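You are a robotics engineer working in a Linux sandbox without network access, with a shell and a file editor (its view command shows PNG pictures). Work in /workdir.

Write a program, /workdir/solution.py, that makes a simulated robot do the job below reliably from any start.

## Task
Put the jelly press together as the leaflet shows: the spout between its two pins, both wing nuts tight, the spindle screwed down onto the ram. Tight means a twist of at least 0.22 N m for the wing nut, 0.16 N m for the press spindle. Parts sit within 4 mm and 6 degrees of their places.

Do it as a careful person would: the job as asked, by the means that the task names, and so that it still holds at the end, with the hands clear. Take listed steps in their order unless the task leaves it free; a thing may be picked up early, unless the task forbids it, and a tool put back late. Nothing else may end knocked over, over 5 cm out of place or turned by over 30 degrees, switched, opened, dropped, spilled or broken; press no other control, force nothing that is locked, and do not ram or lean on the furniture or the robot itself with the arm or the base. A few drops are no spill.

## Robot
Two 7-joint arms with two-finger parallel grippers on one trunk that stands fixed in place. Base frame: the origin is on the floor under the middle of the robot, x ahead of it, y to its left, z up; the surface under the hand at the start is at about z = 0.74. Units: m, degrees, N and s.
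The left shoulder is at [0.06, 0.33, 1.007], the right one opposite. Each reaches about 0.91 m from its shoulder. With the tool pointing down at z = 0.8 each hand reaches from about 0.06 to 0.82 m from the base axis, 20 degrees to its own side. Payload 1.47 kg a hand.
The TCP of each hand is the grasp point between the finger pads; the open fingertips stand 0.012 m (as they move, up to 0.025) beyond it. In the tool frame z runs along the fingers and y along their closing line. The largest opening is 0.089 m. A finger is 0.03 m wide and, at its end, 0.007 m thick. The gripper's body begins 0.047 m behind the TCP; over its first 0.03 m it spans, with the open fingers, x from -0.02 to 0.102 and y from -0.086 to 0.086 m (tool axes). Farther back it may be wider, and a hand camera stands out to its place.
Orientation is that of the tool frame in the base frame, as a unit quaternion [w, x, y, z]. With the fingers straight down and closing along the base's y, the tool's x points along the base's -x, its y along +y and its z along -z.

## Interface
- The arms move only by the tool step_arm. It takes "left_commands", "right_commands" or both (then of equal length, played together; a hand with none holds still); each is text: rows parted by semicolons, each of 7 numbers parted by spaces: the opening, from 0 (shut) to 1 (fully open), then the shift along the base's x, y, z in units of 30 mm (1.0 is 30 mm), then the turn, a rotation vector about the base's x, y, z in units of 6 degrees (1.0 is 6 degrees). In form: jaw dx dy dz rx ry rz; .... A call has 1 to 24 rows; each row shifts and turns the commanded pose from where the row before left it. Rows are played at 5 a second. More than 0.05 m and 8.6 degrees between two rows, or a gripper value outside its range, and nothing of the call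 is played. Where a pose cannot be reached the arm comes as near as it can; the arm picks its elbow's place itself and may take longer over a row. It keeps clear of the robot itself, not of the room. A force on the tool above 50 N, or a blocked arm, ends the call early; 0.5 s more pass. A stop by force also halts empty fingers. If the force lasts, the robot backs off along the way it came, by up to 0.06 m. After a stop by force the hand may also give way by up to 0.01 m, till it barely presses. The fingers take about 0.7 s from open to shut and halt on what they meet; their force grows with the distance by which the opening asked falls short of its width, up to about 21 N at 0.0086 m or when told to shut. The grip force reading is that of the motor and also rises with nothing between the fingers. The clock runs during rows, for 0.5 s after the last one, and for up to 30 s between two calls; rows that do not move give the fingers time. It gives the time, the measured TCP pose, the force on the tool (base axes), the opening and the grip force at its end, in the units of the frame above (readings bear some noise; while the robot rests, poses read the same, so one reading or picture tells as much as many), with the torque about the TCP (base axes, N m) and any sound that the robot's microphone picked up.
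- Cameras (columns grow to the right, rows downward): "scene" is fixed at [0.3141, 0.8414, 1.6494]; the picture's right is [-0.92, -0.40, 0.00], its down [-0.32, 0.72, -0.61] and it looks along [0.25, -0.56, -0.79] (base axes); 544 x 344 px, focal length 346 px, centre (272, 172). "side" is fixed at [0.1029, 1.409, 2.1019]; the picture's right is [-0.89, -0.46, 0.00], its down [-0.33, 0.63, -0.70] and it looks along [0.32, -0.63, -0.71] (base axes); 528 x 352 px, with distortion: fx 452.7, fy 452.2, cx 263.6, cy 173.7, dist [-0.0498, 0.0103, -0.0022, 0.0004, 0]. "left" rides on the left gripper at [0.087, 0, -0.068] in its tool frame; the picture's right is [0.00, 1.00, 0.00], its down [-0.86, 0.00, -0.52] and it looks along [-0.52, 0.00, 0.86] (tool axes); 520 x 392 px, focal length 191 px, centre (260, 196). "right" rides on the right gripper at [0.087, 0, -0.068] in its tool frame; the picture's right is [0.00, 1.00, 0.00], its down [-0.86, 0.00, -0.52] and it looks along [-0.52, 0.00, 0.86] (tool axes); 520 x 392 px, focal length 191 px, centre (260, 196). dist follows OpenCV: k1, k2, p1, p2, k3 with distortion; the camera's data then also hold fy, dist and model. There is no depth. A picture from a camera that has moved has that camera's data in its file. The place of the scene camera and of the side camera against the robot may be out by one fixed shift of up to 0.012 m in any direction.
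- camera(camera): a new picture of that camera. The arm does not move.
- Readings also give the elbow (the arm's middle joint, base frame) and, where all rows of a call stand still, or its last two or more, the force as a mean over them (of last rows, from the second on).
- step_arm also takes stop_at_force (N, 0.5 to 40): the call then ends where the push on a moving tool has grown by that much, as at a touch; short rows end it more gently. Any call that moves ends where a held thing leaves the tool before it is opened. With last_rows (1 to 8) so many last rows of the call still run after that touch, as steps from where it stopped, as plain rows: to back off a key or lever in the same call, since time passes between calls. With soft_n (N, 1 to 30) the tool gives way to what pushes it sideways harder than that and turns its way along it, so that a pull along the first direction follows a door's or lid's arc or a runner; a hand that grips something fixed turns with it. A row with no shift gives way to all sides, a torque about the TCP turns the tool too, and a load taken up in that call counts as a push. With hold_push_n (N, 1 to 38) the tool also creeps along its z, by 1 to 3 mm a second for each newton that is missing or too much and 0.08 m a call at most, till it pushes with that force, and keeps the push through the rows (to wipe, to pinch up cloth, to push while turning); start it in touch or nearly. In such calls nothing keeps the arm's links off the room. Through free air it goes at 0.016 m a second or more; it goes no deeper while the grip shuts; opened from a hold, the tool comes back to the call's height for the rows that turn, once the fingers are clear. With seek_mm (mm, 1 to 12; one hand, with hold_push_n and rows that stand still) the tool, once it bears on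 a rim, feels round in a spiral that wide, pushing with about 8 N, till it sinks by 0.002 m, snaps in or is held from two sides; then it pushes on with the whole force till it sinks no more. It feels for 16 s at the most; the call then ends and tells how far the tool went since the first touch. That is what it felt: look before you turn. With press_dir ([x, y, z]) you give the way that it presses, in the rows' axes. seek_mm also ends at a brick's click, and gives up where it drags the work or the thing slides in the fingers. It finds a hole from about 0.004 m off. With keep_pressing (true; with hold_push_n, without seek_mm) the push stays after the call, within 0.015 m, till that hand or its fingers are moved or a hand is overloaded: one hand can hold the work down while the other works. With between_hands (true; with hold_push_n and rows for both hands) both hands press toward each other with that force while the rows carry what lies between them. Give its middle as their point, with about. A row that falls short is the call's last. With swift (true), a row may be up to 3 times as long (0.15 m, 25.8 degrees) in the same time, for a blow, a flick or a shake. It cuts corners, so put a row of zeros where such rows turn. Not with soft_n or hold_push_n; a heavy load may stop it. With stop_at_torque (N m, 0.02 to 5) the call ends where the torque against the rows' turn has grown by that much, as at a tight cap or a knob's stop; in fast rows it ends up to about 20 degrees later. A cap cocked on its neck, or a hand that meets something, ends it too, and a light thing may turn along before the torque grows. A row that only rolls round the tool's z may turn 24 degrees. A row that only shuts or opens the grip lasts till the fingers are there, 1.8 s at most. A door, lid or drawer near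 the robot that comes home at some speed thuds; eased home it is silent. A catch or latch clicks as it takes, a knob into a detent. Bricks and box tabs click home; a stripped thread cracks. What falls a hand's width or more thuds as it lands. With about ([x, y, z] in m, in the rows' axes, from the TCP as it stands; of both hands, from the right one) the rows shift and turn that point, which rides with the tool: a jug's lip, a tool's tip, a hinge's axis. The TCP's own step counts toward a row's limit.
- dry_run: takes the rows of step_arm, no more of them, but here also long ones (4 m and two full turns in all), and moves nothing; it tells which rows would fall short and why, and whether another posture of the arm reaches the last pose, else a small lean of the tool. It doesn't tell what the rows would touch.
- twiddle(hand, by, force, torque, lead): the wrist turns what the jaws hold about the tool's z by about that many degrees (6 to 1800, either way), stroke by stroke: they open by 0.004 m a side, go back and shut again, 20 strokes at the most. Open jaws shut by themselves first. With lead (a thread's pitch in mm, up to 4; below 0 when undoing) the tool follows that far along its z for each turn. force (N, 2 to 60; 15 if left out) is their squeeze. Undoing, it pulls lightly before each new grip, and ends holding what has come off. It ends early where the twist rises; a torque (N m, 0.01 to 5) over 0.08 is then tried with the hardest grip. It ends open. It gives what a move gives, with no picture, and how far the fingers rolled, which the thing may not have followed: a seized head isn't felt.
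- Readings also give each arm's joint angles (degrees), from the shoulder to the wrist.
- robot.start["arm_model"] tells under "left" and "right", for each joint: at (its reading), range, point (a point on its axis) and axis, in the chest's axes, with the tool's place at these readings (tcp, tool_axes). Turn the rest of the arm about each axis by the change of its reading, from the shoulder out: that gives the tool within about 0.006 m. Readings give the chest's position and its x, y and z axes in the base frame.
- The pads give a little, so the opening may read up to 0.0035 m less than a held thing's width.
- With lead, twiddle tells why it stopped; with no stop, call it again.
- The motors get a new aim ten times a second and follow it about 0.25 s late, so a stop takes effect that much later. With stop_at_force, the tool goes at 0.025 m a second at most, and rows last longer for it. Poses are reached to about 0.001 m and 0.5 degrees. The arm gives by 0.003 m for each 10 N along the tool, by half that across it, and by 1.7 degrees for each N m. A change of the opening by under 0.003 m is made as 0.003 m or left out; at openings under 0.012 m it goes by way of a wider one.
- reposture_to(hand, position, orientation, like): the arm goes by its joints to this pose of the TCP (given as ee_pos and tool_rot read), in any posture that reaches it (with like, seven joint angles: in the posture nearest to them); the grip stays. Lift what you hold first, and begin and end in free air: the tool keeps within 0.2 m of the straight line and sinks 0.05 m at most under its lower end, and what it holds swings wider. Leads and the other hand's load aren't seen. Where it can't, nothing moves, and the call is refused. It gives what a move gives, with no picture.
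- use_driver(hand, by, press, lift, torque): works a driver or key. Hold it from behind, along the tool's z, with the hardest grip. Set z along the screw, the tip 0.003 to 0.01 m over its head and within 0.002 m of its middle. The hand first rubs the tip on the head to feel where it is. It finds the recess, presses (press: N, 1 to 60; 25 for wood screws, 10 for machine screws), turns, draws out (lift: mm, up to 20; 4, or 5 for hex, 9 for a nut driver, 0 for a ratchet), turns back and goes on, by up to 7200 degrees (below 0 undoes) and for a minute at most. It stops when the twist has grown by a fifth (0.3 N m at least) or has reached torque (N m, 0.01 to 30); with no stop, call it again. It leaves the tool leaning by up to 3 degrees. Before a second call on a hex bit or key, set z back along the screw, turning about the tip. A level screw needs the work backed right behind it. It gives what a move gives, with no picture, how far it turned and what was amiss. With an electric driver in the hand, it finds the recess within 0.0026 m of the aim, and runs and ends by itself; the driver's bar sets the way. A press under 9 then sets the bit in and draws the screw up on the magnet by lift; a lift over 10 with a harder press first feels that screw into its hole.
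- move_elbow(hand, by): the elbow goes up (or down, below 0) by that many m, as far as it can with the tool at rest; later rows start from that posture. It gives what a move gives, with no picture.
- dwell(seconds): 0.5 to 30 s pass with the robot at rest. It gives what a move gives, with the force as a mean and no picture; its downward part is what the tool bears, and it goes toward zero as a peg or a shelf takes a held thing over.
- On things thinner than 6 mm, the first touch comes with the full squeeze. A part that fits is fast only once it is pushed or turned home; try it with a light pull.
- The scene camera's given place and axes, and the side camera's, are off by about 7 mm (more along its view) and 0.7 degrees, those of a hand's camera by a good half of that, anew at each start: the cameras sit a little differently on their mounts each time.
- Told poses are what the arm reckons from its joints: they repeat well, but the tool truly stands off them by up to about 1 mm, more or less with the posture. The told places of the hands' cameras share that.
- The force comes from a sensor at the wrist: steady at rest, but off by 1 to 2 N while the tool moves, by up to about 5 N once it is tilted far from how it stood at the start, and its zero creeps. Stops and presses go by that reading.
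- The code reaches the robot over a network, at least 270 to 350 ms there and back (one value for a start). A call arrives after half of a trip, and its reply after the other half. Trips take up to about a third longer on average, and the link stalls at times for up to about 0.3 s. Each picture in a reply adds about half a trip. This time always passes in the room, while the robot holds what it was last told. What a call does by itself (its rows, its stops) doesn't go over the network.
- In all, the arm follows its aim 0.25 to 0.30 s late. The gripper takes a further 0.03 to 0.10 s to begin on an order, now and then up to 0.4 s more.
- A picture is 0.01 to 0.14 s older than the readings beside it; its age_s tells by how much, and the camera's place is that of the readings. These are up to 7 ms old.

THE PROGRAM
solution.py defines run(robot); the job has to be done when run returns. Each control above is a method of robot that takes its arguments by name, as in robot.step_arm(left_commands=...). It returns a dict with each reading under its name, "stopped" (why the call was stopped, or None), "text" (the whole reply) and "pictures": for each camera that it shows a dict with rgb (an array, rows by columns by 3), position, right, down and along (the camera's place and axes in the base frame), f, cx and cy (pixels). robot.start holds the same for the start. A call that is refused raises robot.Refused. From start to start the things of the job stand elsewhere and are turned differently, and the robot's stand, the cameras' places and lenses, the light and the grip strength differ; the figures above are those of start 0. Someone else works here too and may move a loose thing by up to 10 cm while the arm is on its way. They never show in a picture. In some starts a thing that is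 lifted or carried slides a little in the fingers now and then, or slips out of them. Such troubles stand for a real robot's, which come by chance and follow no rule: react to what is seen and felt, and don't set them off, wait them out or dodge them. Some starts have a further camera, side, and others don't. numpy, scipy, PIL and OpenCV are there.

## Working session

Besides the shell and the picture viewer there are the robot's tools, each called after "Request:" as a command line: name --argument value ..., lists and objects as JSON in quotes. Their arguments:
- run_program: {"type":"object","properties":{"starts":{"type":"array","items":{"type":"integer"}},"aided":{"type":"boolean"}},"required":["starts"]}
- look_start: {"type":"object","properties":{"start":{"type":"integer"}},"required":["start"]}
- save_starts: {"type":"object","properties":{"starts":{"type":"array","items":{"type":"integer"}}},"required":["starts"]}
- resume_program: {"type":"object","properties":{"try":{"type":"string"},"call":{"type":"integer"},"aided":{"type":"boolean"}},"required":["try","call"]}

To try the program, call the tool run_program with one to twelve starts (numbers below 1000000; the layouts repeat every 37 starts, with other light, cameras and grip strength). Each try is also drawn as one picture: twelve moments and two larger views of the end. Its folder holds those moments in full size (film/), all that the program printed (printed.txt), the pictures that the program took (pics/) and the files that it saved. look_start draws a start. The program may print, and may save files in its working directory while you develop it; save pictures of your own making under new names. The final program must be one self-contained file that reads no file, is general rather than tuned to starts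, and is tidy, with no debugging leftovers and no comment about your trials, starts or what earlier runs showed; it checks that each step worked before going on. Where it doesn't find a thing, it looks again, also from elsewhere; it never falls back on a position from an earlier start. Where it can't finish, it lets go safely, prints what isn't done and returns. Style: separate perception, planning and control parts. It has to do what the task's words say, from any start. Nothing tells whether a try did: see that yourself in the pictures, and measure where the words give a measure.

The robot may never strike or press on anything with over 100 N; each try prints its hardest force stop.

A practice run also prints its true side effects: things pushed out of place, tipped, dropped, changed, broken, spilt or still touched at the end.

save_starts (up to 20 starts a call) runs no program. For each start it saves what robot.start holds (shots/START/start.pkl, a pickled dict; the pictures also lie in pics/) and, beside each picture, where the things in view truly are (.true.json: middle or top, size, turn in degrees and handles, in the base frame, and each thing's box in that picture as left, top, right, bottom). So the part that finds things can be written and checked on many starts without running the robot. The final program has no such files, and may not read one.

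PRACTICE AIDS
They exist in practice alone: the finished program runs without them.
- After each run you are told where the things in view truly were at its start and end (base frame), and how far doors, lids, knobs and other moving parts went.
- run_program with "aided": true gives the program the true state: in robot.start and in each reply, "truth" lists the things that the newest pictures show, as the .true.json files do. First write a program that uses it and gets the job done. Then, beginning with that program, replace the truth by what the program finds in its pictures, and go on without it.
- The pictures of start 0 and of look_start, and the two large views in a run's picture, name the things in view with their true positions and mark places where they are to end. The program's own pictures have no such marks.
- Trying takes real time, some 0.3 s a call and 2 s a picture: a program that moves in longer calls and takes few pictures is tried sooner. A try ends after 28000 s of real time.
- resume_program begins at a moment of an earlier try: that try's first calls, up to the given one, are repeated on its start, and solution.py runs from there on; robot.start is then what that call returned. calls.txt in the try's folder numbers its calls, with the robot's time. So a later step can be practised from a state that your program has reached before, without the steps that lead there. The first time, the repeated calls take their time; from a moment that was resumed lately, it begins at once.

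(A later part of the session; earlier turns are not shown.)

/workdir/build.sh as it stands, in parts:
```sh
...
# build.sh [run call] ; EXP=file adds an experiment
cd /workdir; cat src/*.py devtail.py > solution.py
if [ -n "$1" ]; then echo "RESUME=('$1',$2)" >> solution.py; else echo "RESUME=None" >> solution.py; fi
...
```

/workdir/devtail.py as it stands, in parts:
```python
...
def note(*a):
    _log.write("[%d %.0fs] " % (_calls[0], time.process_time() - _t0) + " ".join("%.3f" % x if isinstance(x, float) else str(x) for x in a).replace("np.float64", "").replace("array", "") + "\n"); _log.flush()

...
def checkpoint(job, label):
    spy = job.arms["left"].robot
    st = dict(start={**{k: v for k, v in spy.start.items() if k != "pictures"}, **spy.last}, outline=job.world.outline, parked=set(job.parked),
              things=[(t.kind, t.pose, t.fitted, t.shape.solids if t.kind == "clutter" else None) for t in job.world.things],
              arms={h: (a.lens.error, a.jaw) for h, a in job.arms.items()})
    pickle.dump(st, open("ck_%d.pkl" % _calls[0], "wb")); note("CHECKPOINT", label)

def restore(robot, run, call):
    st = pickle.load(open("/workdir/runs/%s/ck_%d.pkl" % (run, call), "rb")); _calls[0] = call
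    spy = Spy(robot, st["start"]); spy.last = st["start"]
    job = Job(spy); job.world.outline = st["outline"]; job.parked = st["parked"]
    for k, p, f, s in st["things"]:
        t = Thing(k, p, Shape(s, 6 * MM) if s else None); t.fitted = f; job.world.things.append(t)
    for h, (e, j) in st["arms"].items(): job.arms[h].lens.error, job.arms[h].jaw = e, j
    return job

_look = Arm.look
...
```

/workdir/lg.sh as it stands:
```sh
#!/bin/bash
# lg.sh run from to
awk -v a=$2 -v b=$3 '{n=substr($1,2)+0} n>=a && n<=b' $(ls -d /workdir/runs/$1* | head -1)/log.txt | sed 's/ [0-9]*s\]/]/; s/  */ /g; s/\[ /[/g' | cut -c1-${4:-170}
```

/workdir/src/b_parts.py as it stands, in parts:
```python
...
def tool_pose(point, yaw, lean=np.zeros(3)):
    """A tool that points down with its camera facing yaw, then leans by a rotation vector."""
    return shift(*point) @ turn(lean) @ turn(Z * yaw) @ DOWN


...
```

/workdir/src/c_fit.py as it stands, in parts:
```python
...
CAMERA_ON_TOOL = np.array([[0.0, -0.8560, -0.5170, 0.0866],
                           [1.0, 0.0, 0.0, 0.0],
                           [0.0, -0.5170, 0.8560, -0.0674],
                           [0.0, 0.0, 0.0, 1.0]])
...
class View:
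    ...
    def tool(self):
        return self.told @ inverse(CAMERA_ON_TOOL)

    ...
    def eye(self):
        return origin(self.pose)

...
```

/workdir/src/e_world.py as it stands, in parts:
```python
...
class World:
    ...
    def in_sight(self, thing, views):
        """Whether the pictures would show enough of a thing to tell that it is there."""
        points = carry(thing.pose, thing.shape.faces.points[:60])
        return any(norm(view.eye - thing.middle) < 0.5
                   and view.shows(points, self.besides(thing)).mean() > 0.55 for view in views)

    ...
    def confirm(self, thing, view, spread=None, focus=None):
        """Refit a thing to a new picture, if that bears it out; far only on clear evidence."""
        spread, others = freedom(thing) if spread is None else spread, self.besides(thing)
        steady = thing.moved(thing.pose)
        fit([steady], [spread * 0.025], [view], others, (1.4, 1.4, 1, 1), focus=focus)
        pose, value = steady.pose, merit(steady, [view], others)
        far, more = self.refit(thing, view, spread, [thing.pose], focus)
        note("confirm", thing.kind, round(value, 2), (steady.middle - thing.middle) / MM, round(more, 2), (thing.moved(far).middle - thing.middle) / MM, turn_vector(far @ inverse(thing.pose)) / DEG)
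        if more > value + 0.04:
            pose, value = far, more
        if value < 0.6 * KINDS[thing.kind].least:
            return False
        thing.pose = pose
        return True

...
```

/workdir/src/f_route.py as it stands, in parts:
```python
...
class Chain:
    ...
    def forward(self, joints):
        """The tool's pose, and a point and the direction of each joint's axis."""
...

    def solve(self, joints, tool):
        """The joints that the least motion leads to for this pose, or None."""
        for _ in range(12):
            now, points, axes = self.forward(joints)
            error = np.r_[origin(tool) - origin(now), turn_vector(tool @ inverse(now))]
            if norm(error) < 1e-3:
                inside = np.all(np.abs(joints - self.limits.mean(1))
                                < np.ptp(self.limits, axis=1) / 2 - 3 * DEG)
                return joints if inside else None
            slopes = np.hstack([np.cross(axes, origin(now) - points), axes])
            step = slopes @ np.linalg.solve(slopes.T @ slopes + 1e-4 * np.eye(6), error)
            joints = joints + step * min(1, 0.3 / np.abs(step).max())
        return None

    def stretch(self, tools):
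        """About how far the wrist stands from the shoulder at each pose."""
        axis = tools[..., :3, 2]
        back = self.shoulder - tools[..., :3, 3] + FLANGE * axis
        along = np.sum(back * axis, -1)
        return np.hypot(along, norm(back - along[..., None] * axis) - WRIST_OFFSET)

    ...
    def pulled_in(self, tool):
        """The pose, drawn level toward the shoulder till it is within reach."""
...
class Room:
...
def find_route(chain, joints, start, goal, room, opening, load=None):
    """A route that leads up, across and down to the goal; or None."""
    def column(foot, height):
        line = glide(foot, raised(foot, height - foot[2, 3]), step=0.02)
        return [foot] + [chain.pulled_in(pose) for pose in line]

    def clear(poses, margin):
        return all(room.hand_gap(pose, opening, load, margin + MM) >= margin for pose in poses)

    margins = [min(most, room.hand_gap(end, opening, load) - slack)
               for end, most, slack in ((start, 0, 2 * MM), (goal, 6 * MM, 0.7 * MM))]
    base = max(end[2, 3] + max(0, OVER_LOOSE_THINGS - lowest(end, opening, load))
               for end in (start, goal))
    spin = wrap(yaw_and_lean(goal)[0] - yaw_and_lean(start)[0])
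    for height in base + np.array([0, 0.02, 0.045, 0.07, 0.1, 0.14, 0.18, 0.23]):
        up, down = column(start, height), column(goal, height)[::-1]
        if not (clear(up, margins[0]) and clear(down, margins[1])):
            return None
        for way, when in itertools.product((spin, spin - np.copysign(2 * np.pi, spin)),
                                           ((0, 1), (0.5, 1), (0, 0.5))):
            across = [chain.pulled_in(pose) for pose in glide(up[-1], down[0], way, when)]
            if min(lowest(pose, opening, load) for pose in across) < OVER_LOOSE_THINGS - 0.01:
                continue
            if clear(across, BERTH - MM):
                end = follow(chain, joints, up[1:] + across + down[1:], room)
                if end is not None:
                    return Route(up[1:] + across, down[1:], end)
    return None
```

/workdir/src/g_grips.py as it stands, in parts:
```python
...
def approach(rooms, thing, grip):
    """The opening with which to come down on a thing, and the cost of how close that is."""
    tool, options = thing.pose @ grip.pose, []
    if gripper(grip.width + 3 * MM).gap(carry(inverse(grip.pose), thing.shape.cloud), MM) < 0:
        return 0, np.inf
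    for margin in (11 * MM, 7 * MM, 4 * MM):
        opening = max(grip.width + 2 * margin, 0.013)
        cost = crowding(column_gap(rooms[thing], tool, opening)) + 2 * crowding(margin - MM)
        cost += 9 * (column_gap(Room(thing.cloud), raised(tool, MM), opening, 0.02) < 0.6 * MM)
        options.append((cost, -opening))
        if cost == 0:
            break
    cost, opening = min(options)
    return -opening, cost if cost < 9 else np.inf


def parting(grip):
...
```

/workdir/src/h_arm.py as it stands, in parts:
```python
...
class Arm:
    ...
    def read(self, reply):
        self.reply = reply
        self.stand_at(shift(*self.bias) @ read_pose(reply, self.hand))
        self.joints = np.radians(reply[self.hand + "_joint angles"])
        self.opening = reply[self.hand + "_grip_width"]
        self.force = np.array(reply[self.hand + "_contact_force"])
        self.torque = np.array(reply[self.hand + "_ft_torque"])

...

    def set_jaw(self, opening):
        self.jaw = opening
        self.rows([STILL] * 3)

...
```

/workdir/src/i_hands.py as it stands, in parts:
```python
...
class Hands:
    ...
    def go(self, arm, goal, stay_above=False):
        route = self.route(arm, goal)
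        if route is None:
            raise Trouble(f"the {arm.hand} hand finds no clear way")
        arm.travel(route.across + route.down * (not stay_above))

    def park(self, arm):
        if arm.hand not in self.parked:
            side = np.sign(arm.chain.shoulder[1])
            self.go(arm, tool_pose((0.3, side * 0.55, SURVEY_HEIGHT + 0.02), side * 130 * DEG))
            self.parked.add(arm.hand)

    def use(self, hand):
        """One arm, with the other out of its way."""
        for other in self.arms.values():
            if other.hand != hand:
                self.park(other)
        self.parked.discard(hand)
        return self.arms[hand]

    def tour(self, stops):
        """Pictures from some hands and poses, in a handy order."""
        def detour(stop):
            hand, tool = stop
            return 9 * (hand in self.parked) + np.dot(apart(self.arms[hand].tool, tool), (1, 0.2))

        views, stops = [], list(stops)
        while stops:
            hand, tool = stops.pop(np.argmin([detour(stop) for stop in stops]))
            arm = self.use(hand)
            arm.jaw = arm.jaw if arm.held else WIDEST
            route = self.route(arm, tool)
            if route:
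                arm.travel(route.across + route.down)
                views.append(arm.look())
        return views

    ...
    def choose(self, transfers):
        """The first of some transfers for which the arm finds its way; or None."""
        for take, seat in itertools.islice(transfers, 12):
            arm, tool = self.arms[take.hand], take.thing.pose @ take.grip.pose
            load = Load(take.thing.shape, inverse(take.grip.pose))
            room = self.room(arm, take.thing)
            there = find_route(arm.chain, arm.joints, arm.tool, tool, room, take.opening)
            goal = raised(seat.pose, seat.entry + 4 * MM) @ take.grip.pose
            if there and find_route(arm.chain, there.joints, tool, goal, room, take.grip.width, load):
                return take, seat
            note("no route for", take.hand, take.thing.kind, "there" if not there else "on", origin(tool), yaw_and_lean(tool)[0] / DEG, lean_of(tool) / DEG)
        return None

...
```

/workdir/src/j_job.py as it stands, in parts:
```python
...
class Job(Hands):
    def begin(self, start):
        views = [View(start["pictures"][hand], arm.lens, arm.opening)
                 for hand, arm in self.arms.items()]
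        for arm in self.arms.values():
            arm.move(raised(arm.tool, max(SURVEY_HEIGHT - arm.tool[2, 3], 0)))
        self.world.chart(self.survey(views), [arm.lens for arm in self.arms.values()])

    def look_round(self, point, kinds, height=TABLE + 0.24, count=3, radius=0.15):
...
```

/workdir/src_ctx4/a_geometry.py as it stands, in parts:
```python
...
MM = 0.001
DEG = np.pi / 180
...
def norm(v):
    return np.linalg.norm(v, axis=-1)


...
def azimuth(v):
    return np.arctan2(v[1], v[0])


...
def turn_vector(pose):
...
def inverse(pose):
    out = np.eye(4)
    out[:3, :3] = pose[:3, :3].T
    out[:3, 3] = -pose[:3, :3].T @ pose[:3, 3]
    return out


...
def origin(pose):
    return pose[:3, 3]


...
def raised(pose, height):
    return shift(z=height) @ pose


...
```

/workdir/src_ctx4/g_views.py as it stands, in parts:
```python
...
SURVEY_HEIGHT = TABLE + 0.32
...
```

```bash
cd /workdir && cat > ed.py <<'EOF'
def sub(f,a,b,n=1):
    f='/workdir/'+f; s=open(f).read(); assert s.count(a)>=1,(f,a); open(f,'w').write(s.replace(a,b,n))
def between(f,a,b,new):
    f='/workdir/'+f; s=open(f).read(); i=s.index(a); j=s.index(b,i+1) if b else len(s); open(f,'w').write(s[:i]+new+s[j:])
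EOF
python - <<'EOF'
from ed import *
between('src/f_route.py','    def solve(','    def stretch(','''    def solve(self, joints, tool, moving=np.ones(7), rounds=12):
        """The joints that the least motion leads to for this pose, or None."""
        for _ in range(rounds):
            now, points, axes = self.forward(joints)
            error = np.r_[origin(tool) - origin(now), turn_vector(tool @ inverse(now))]
            if norm(error) < 1e-3:
                inside = np.all(np.abs(joints - self.limits.mean(1))
                                < np.ptp(self.limits, axis=1) / 2 - 3 * DEG)
                return joints if inside else None
            slopes = np.hstack([np.cross(axes, origin(now) - points), axes]) * moving[:, None]
            step = slopes @ np.linalg.solve(slopes.T @ slopes + 1e-4 * np.eye(6), error)
            joints = joints + step * min(1, 0.3 / np.abs(step).max())
        return None

    def elbow_up(self, tool):
        """The joints for a pose with the upper arm not rolled, or None."""
        guess = np.radians([0, 10, 0, 100, 0, 90, 0])
        guess[0] = azimuth(origin(tool) - self.shoulder) * self.axes[0, 2]
        return self.solve(guess, tool, np.arange(7) != 2, 40)

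''')
sub('src/f_route.py','(goal, 6 * MM, 0.7 * MM)','(goal, 3 * MM, 0.7 * MM)')
sub('src/f_route.py','''clear(down, margins[1])):
            return None''','''clear(down, margins[1])):
            continue''')
sub('src/h_arm.py','''    def set_jaw(''','''    def reposture(self, joints):
        """Go by the joints to another posture with the same pose of the tool."""
        try:
            self.read(self.robot.reposture_to(
                hand=self.hand, position=self.reply[self.hand + "_ee_pos"],
                orientation=self.reply[self.hand + "_tool_rot"], like=np.degrees(joints).tolist()))
        except self.robot.Refused:
            self.read(self.robot.move_elbow(hand=self.hand, by=0.2))

    def set_jaw(''')
between('src/i_hands.py','    def park(','    def use(','''    def relax(self, arm):
        """Undo the roll that the upper arm has gathered, with the hand high and empty."""
        if abs(arm.joints[2]) > 35 * DEG and not arm.held:
            self.go(arm, arm.chain.pulled_in(raised(arm.tool, max(SURVEY_HEIGHT - arm.tool[2, 3], 0))))
            joints = arm.chain.elbow_up(arm.tool)
            if joints is not None:
                arm.reposture(joints)
                note("relaxed", arm.hand, np.degrees(arm.joints).round())

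    def park(self, arm):
        if arm.hand not in self.parked:
            side = np.sign(arm.chain.shoulder[1])
            self.relax(arm)
            self.go(arm, tool_pose((0.3, side * 0.55, SURVEY_HEIGHT + 0.02), side * 130 * DEG))
            self.relax(arm)
            self.parked.add(arm.hand)

''')
sub('src/i_hands.py','''        for take, seat in itertools.islice(transfers, 12):
''','''        for arm in self.arms.values():
            self.relax(arm)
        for take, seat in itertools.islice(transfers, 12):
''')
sub('src/i_hands.py','''            arm = self.use(hand)
            arm.jaw''','''            arm = self.use(hand)
            self.relax(arm)
            arm.jaw''')
sub('src/e_world.py','''            return False
        thing.pose = pose''','''            return not self.in_sight(thing, [view])
        thing.pose = pose''')
sub('src/g_grips.py','''    cost, opening = min(options)
    return -opening, cost if cost < 9 else np.inf''','''    cost, opening = min(options)
    sight = np.linspace(origin(raised(tool, 0.03) @ CAMERA_ON_TOOL), thing.middle, 30)[:-4]
    hidden = rooms[thing].tree.query(sight, distance_upper_bound=6 * MM)[0].min() < np.inf
    return -opening, cost + 0.3 * hidden if cost < 9 else np.inf''')
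sub('devtail.py','''arms={h: (a.lens.error, a.jaw) for h, a in job.arms.items()})''','''arms={h: (a.lens.error, a.jaw) for h, a in job.arms.items()}, bias={h: a.bias for h, a in job.arms.items()})''')
sub('devtail.py','''    return job
''','''    for h, b in st.get("bias", {}).items(): job.arms[h].bias = b; job.arms[h].read(st["start"])
    return job
''')
EOF
./build.sh 021_start42 428
```

```text
(no output)
```

Request:
resume_program --try "021_start42" --call 428

```text
start 42: the program ran to its end; ended at 1027 s after 49 calls; force stops 0; side effects: none; picture: runs/022_start42/film.png
truly, at the start (base frame, m): jelly press stand middle [0.565, 0.25, 0.835], turned -87.0 degrees; juice pan middle [0.435, 0.605, 0.75], turned 12.0 degrees; socket ring middle [0.656, 0.484, 0.749], turned -86.0 degrees; oak stave middle [0.333, 0.143, 0.787], turned 83.0 degrees; oak stave middle [0.333, 0.03, 0.787], turned -86.0 degrees; oak stave middle [0.334, 0.091, 0.787], turned -90.0 degrees; oak stave middle [0.37, -0.234, 0.787], turned -29.0 degrees; oak stave middle [0.336, -0.127, 0.787], turned 173.0 degrees; oak stave middle [0.716, 0.155, 0.787], turned 168.0 degrees; oak stave middle [0.544, -0.298, 0.787], turned -98.0 degrees; oak stave middle [0.389, 0.113, 0.787], turned -137.0 degrees; oak stave middle [0.732, 0.317, 0.787], turned 89.0 degrees; basket hoop middle [0.652, 0.02, 0.748], turned -3.0 degrees; wooden ram middle [0.814, 0.627, 0.788], turned -61.0 degrees; press yoke middle [0.382, 0.297, 0.751], turned -91.0 degrees; thick washer middle [0.501, -0.15, 0.758], turned -90.0 degrees
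truly, at the end (base frame, m): jelly press stand middle [0.565, 0.25, 0.835], turned -87.0 degrees; juice pan middle [0.551, 0.249, 0.782], turned -87.0 degrees; socket ring middle [0.564, 0.251, 0.785], turned 73.0 degrees; oak stave middle [0.591, 0.299, 0.828], turned 153.0 degrees; oak stave middle [0.521, 0.283, 0.827], turned -127.0 degrees; oak stave middle [0.524, 0.212, 0.828], turned -47.0 degrees; oak stave middle [0.617, 0.272, 0.827], turned -67.0 degrees; oak stave middle [0.619, 0.234, 0.827], turned -107.0 degrees; oak stave middle [0.559, 0.195, 0.827], turned -7.0 degrees; oak stave middle [0.51, 0.247, 0.827], turned 93.0 degrees; oak stave middle [0.553, 0.304, 0.827], turned 13.0 degrees; oak stave middle [0.596, 0.203, 0.827], turned 33.0 degrees; basket hoop middle [0.566, 0.252, 0.865], turned -7.0 degrees; wooden ram middle [0.565, 0.25, 0.842], turned 122.0 degrees; press yoke middle [0.565, 0.25, 0.911], turned 93.0 degrees; thick washer middle [0.57, 0.138, 0.918], turned -175.0 degrees
```

```bash
cd /workdir; ./lg.sh 022 428 500 | grep -v "inhand\|confirm" | cut -c1-150
```

```text
[428] CHECKPOINT washer
[429] . l 9x[0. 0. 102.7 0. 0. 0. ] p [570.4 138.1 1059.9] F [0.1, 0.0, 0.1] T [-0.01, 0.01, -0.01] w30.8 g0 
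[430] . l reposture_to {'position': [0.5704, 0.1381, 1.0599], 'orientation': [0.003, -0.516, 0.856, 0.003], 'like': [20.812590792743645, 13.4672124669
[430] relaxed left [20. 14. 1. 85. -0. 82. -97.]
[431] . r 4x[0. 0. 0. 0. 0. 0.] p [299.5 -550.7 1079.3] F [-0.5, -0.3, 0.3] T [0.05, -0.03, -0.01] w20.9 g0 
[432] . r reposture_to {'position': [0.2995, -0.5507, 1.0793], 'orientation': [-0.001, 0.907, 0.42, -0.002], 'like': [-42.533106068281, -29.5069900771
[432] relaxed right [-40. -30. -2. 126. -1. 84. -91.]
[432] TAKE left washer [0.543 -0.15 0.758] lean 0.000 width 0.022 opening 0.044
[433] . l 11x[-54.2 -261.5 0. -0.3 0.2 -62.1] p [516.2 -123.6 1060. ] F [0.3, 0.0, 0.2] T [0.01, 0.04, -0.01] w43.5 g0 
[435] . l 17x[26.8 -26.2 -264.7 -0.2 0.2 -0.1] p [543. -149.6 795.1] F [0.1, 0.0, -0.1] T [0.0, -0.02, 0.0] w43.5 g0 
[437] . l 3x[-0.1 -0.4 -3.8 0.2 -0.2 -0.1] p [543. -150.2 791.9] F [0.4, 0.3, 0.3] T [-0.03, 0.05, -0.01] w43.5 g0 
[438] . l 4x[-0.1 0.2 -10. -0.1 0.3 -0.1] {'stop_at_force': 6} p [543.2 -150.2 781.6] F [0.2, 0.0, 0.0] T [0.01, 0.01, 0.0] w43.5 g0 
[439] . l 3x[0. 0. 0. 0. 0. 0.] p [543.2 -150.2 781.5] F [0.3, 0.1, 0.0] T [0.0, 0.02, 0.0] w22.0 g28 
[440] . l 9x[0. 0. 30. 0. 0. 0.] p [542.9 -150. 811.6] F [0.4, 0.0, -0.2] T [0.0, 0.04, 0.0] w22.0 g28 
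[442] . l 22x[5.5 185.8 171.2 0.4 0.3 98.5] p [547.9 36.2 982.8] F [0.3, 0.8, -0.4] T [-0.11, 0.02, 0.0] w22.0 g28 
[443] . l 22x[12.1 311.7 -0. 0.9 -0.2 166.4] p [559.4 347.6 982.2] F [0.1, 0.0, -0.4] T [0.01, 0.03, 0.0] w22.0 g28 
[444] . l 2x[1.1 14.5 0.6 -0. 0.3 7.8] p [560.6 361.8 983.5] F [0.2, -0.1, -0.3] T [0.0, 0.01, 0.0] w22.0 g28 
[445] off [0.424 0.294 42.677] [-0.275 -0.269 0.093]
[446] . l 3x[-0.4 0.3 0. 0.3 -0.3 -0.1] p [560.1 362.4 983.2] F [0.1, -0.2, -0.3] T [0.03, -0.01, -0.01] w22.0 g28 
[447] . l 4x[0.1 -0.3 -8.4 -0. 0.2 -0.1] {'stop_at_force': 4} p [560.3 362.5 974.5] F [0.2, 0.0, -0.1] T [0.01, 0.01, 0.0] w22.0 g28 
[448] off [-0.302 0.114 33.942] [-0.033 0.388 -0.006]
[449] . l 3x[-0.1 -0.1 0. -0.4 -0.1 0. ] p [560.2 362.6 974.7] F [0.2, 0.1, -0.1] T [0.0, 0.01, -0.01] w22.0 g28 
[450] . l 6x[-0. -0.2 -16.1 0.1 0.2 0.4] {'stop_at_force': 4} p [560.2 362.3 958.6] F [0.2, -0.2, 0.0] T [0.04, 0.03, -0.01] w22.0 g28 
[451] off [-0.009 -0.11 18.042] [-0.227 -0.257 -0.002]
[452] . l 3x[0. -0.1 -0. 0.3 -0.2 0. ] {'stop_at_force': 4} p [560.2 362.1 958.7] F [0.2, -0.1, 0.1] T [0.02, 0.02, 0.0] w22.0 g28 
[453] . l 13x[0. 0. -15.1 0. 0. 0. ] {'stop_at_force': 4} p [560. 362.2 954.1] F [-0.3, 0.2, -0.1] T [-0.01, 0.0, -0.01] w22.0 g28 stopped in row 6 (l
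[453] LEFT 10.546
[454] . l 3x[0. 0. 2.5 0. 0. 0. ] p [560.1 361. 956.9] F [0.5, 0.2, -0.1] T [-0.01, 0.05, 0.0] w22.0 g29 
[455] . l 3x[0.8 1.2 -0. -0.4 -0.1 -0. ] p [560.9 362.4 956.7] F [0.3, 0.2, 0.0] T [-0.03, 0.02, -0.01] w22.0 g28 
[456] . l 11x[0. 0. -13.1 0. 0. 0. ] {'stop_at_force': 4} p [560.4 362.3 954.9] F [-0.5, 0.4, 0.2] T [-0.02, 0.02, -0.01] w22.0 g28 stopped in row 4 (
[456] LEFT 11.343
[457] . l 3x[0. 0. 2.5 0. 0. 0. ] p [561. 362.4 957.4] F [0.3, 0.2, -0.2] T [-0.02, 0.03, -0.01] w22.0 g28 
[458] . l 3x[-1.5 -0.2 0. 0.1 0.2 -0. ] p [559.6 362.9 957.4] F [0.2, -0.2, -0.2] T [0.05, 0.02, 0.0] w22.0 g28 
[459] . l 12x[0. 0. -13.8 0. 0. 0. ] {'stop_at_force': 4} p [559.7 363. 944. ] F [0.2, 0.0, 0.0] T [0.02, 0.02, 0.01] w22.0 g28 
[459] LEFT 0.442
[460] . l 3x[0. 0. 0. 0. 0. 0.] p [559.7 363. 944. ] F [0.1, 0.1, 0.1] T [0.0, 0.01, 0.01] w30.8 g0 
[461] . l 4x[0. 0. 13.6 0. 0. 0. ] p [559.3 362.9 957. ] F [0.2, 0.1, 0.0] T [-0.01, 0.01, -0.01] w30.8 g0 
[462] SEATED washer True [-0.13 -0.439 -0.391] [0.174 -0.718 0.188]
[463] . l 22x[-89.6 -299.2 0. -0.8 -0.4 -158.9] p [469.3 63.9 957. ] F [0.3, 0.0, 0.0] T [0.02, 0.02, -0.01] w88.8 g0 
[464] . l 22x[-63.6 -214. -117.1 -0.3 -0. -113.5] p [405.2 -149.1 840.2] F [0.4, 0.0, 0.1] T [0.01, 0.04, 0.0] w88.8 g0 
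[466] . l 22x[-50. 332.8 239.8 0.1 -0.2 61.9] p [354.5 184.2 1080.2] F [0.3, 0.0, 0.1] T [0.01, 0.03, 0.0] w88.8 g0 
[467] . l 13x[-54.2 365.5 -0.2 0.1 -0.1 68. ] p [300.9 549.8 1080. ] F [0.2, 0.0, 0.1] T [-0.01, 0.01, -0.01] w88.8 g0 
[468] . r 22x[126. 420.5 -159.3 -0. -0.2 40.5] p [425.4 -130.3 919.9] F [0.0, -0.2, 0.4] T [0.04, 0.04, 0.0] w88.8 g0 
[469] . r 5x[-0.2 0.1 -79.9 0.3 -0.2 0. ] p [425.3 -130.3 839.9] F [-0.3, -0.3, 0.2] T [0.05, 0.0, 0.0] w88.8 g0 
[471] . r 14x[0. 0. 220. 0. 0. 0.] p [425.4 -131. 1059.7] F [-0.3, -0.5, 0.3] T [0.09, -0.01, 0.0] w88.8 g0 
[472] . r reposture_to {'position': [0.4254, -0.131, 1.0597], 'orientation': [-0.001, 0.707, 0.707, 0.001], 'like': [28.48865013707133, -12.3648656893
[472] relaxed right [28. -12. 0. 115. 0. 78. -62.]
[473] . r 22x[19.4 -18.7 -165.1 -0.3 0.1 -90. ] p [444.4 -150.1 895.1] F [-0.2, -0.3, 0.7] T [0.06, 0.01, -0.01] w88.8 g0 
[474] . r 4x[0.7 0.1 -55.2 0. -0.1 0. ] p [445.2 -149.8 839.5] F [-0.1, -0.7, 0.5] T [0.12, 0.02, -0.01] w88.8 g0 
[476] . r 17x[-20.1 -20.4 0.2 -0.1 -0.1 -90. ] p [424.9 -170.9 840.3] F [-0.5, -0.2, 0.6] T [0.04, -0.04, -0.01] w88.8 g0 
[477] found nut [((0.68), ([0.45 , -0.15 , 0.758]), 0), ((0.58), ([0.387, -0.039, 0.744]), 98), ((0.52), ([0.348, -0.161, 0.747]), 98)]
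[477] CHECKPOINT end
```

```bash
cd /workdir && ls && wc -l src/*.py && cat build.sh && cat devtail.py
```

```text
__pycache__
a.log
b.log
build.sh
d1.pkl
d1.py
d2.pkl
d2.py
d3.py
d4.pkl
d4.py
d5.pkl
d5.py
d6.py
d7.py
d8.pkl
d8.py
data.py
dev.py
devtail.py
dims.py
dims2.py
e1.py
e2.py
e3.py
ed.py
ex.py
ex2.py
geo.py
kin.py
lg.sh
mont.py
off.py
pics
pm.py
q.py
runs
shots
show.py
sm.sh
sol_a.py
solution.py
src
src_ctx2
src_ctx4
start0
sv.sh
t1.py
t10.py
t11.py
t12.py
t13.py
t14.py
t15.py
t2.py
t3.pkl
t3.py
t4.pkl
t4.py
t5.py
t6.py
t7.pkl
t7.py
t8.py
t9.py
truth.py
v
why.py
  227 src/a_geometry.py
  165 src/b_parts.py
  337 src/c_fit.py
   75 src/d_map.py
  197 src/e_search.py
  129 src/e_world.py
  191 src/f_route.py
  225 src/g_grips.py
   54 src/g_views.py
  114 src/h_arm.py
  196 src/i_hands.py
   73 src/j_job.py
 1983 total
#!/bin/bash
# build.sh [run call] ; EXP=file adds an experiment
cd /workdir; cat src/*.py devtail.py > solution.py
if [ -n "$1" ]; then echo "RESUME=('$1',$2)" >> solution.py; else echo "RESUME=None" >> solution.py; fi
[ -n "$EXP" ] && cat $EXP >> solution.py
python -m pyflakes solution.py 2>/dev/null | grep -v "redefinition\|imported but" | head; python -m py_compile solution.py


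import os, pickle, time
np.set_printoptions(precision=3, suppress=True, linewidth=200)
_log = open("log.txt", "w"); _calls = [0]; _t0 = time.process_time()
def note(*a):
    _log.write("[%d %.0fs] " % (_calls[0], time.process_time() - _t0) + " ".join("%.3f" % x if isinstance(x, float) else str(x) for x in a).replace("np.float64", "").replace("array", "") + "\n"); _log.flush()

class Spy:
    def __init__(self, robot, start=None): self._r = robot; self.start = start or robot.start; self.Refused = robot.Refused
    def __getattr__(self, n):
        f = getattr(self._r, n)
        def g(**k):
            flush(); _calls[0] += 1
            try: r = f(**k)
            except Exception as e:
                note("   !", n, repr(e)[:300]); _calls[0] -= 1; raise
            if n != "camera":
                h = k.get("hand") or ("left" if "left_commands" in k else "right")
                o = {a: b for a, b in k.items() if "commands" not in a and a != "hand"}
                rows = np.array([x.split() for x in k.get(h + "_commands", "0 0 0 0 0 0 0").split(";")], float)
                extra = [l for l in r["text"].split("\n") if "sound" in l.lower() or n != "step_arm" and ":" not in l]
                note("   .", h[0], n if n != "step_arm" else "%dx%s" % (len(rows), (rows.sum(0)[1:] * [30, 30, 30, 6, 6, 6]).round(1)), o or "", "p", (np.array(r[h + "_ee_pos"]) * 1e3).round(1), "F", r[h + "_contact_force"], "T", r[h + "_ft_torque"], "w%.1f g%.0f" % (r[h + "_grip_width"] * 1e3, r[h + "_grasp_force"]), r["stopped"] or "", extra or "")
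                self.last = {a: b for a, b in r.items() if a != "pictures"}; self.last_call = _calls[0]
            if n == "camera": self.truth = r.get("truth")
            return r
        return g

def checkpoint(job, label):
    spy = job.arms["left"].robot
    st = dict(start={**{k: v for k, v in spy.start.items() if k != "pictures"}, **spy.last}, outline=job.world.outline, parked=set(job.parked),
              things=[(t.kind, t.pose, t.fitted, t.shape.solids if t.kind == "clutter" else None) for t in job.world.things],
              arms={h: (a.lens.error, a.jaw) for h, a in job.arms.items()}, bias={h: a.bias for h, a in job.arms.items()})
    pickle.dump(st, open("ck_%d.pkl" % _calls[0], "wb")); note("CHECKPOINT", label)

def restore(robot, run, call):
    st = pickle.load(open("/workdir/runs/%s/ck_%d.pkl" % (run, call), "rb")); _calls[0] = call
    spy = Spy(robot, st["start"]); spy.last = st["start"]
    job = Job(spy); job.world.outline = st["outline"]; job.parked = st["parked"]
    for k, p, f, s in st["things"]:
        t = Thing(k, p, Shape(s, 6 * MM) if s else None); t.fitted = f; job.world.things.append(t)
    for h, (e, j) in st["arms"].items(): job.arms[h].lens.error, job.arms[h].jaw = e, j
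    for h, b in st.get("bias", {}).items(): job.arms[h].bias = b; job.arms[h].read(st["start"])
    return job

_look = Arm.look
_pending = []
def flush():
    for n, d, w in _pending:
        d["after"] = [(t.kind, t.pose) for t in w.things if t.kind != "clutter"]; pickle.dump(d, open("v_%d.pkl" % n, "wb"))
    _pending.clear()
def look(self):
    v = _look(self); w = self.dev_world
    tr = getattr(self.robot, "truth", None)
    if tr and self.held:
        t = self.held; tr = tr["things"] if isinstance(tr, dict) else tr
        c = [x for x in tr if t.kind in x["name"].split()[-1]]
        if c:
            x = min(c, key=lambda x: norm(np.array(x["centre"]) - t.middle))
            note("      truth-belief(tool axes)", t.kind, ((np.array(x["centre"]) - t.middle) @ self.tool[:3, :3] / MM).round(1), "tilt", x["tilt"], round(tilt_of(t.pose) / DEG, 1))
    _pending.append((_calls[0], dict(hand=self.hand, opening=self.opening, lens=self.lens.error, told=v.told, focal=v.focal, centre=v.centre, png=cv2.imencode('.png', (v.rgb[..., ::-1] * 255).round().astype(np.uint8))[1],
                     things=[(t.kind, t.pose) for t in w.things if t.kind != "clutter"]), w))
    return v
Arm.look = look
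_init = Job.__init__
def init(self, robot):
    _init(self, robot)
    for a in self.arms.values(): a.dev_world = self.world
Job.__init__ = init
_run = run
def run(robot):
    try:
        if "experiment" in globals(): return experiment(robot)
        if RESUME: return restore(robot, *RESUME).finish()
        _run(Spy(robot))
    finally: flush()
```

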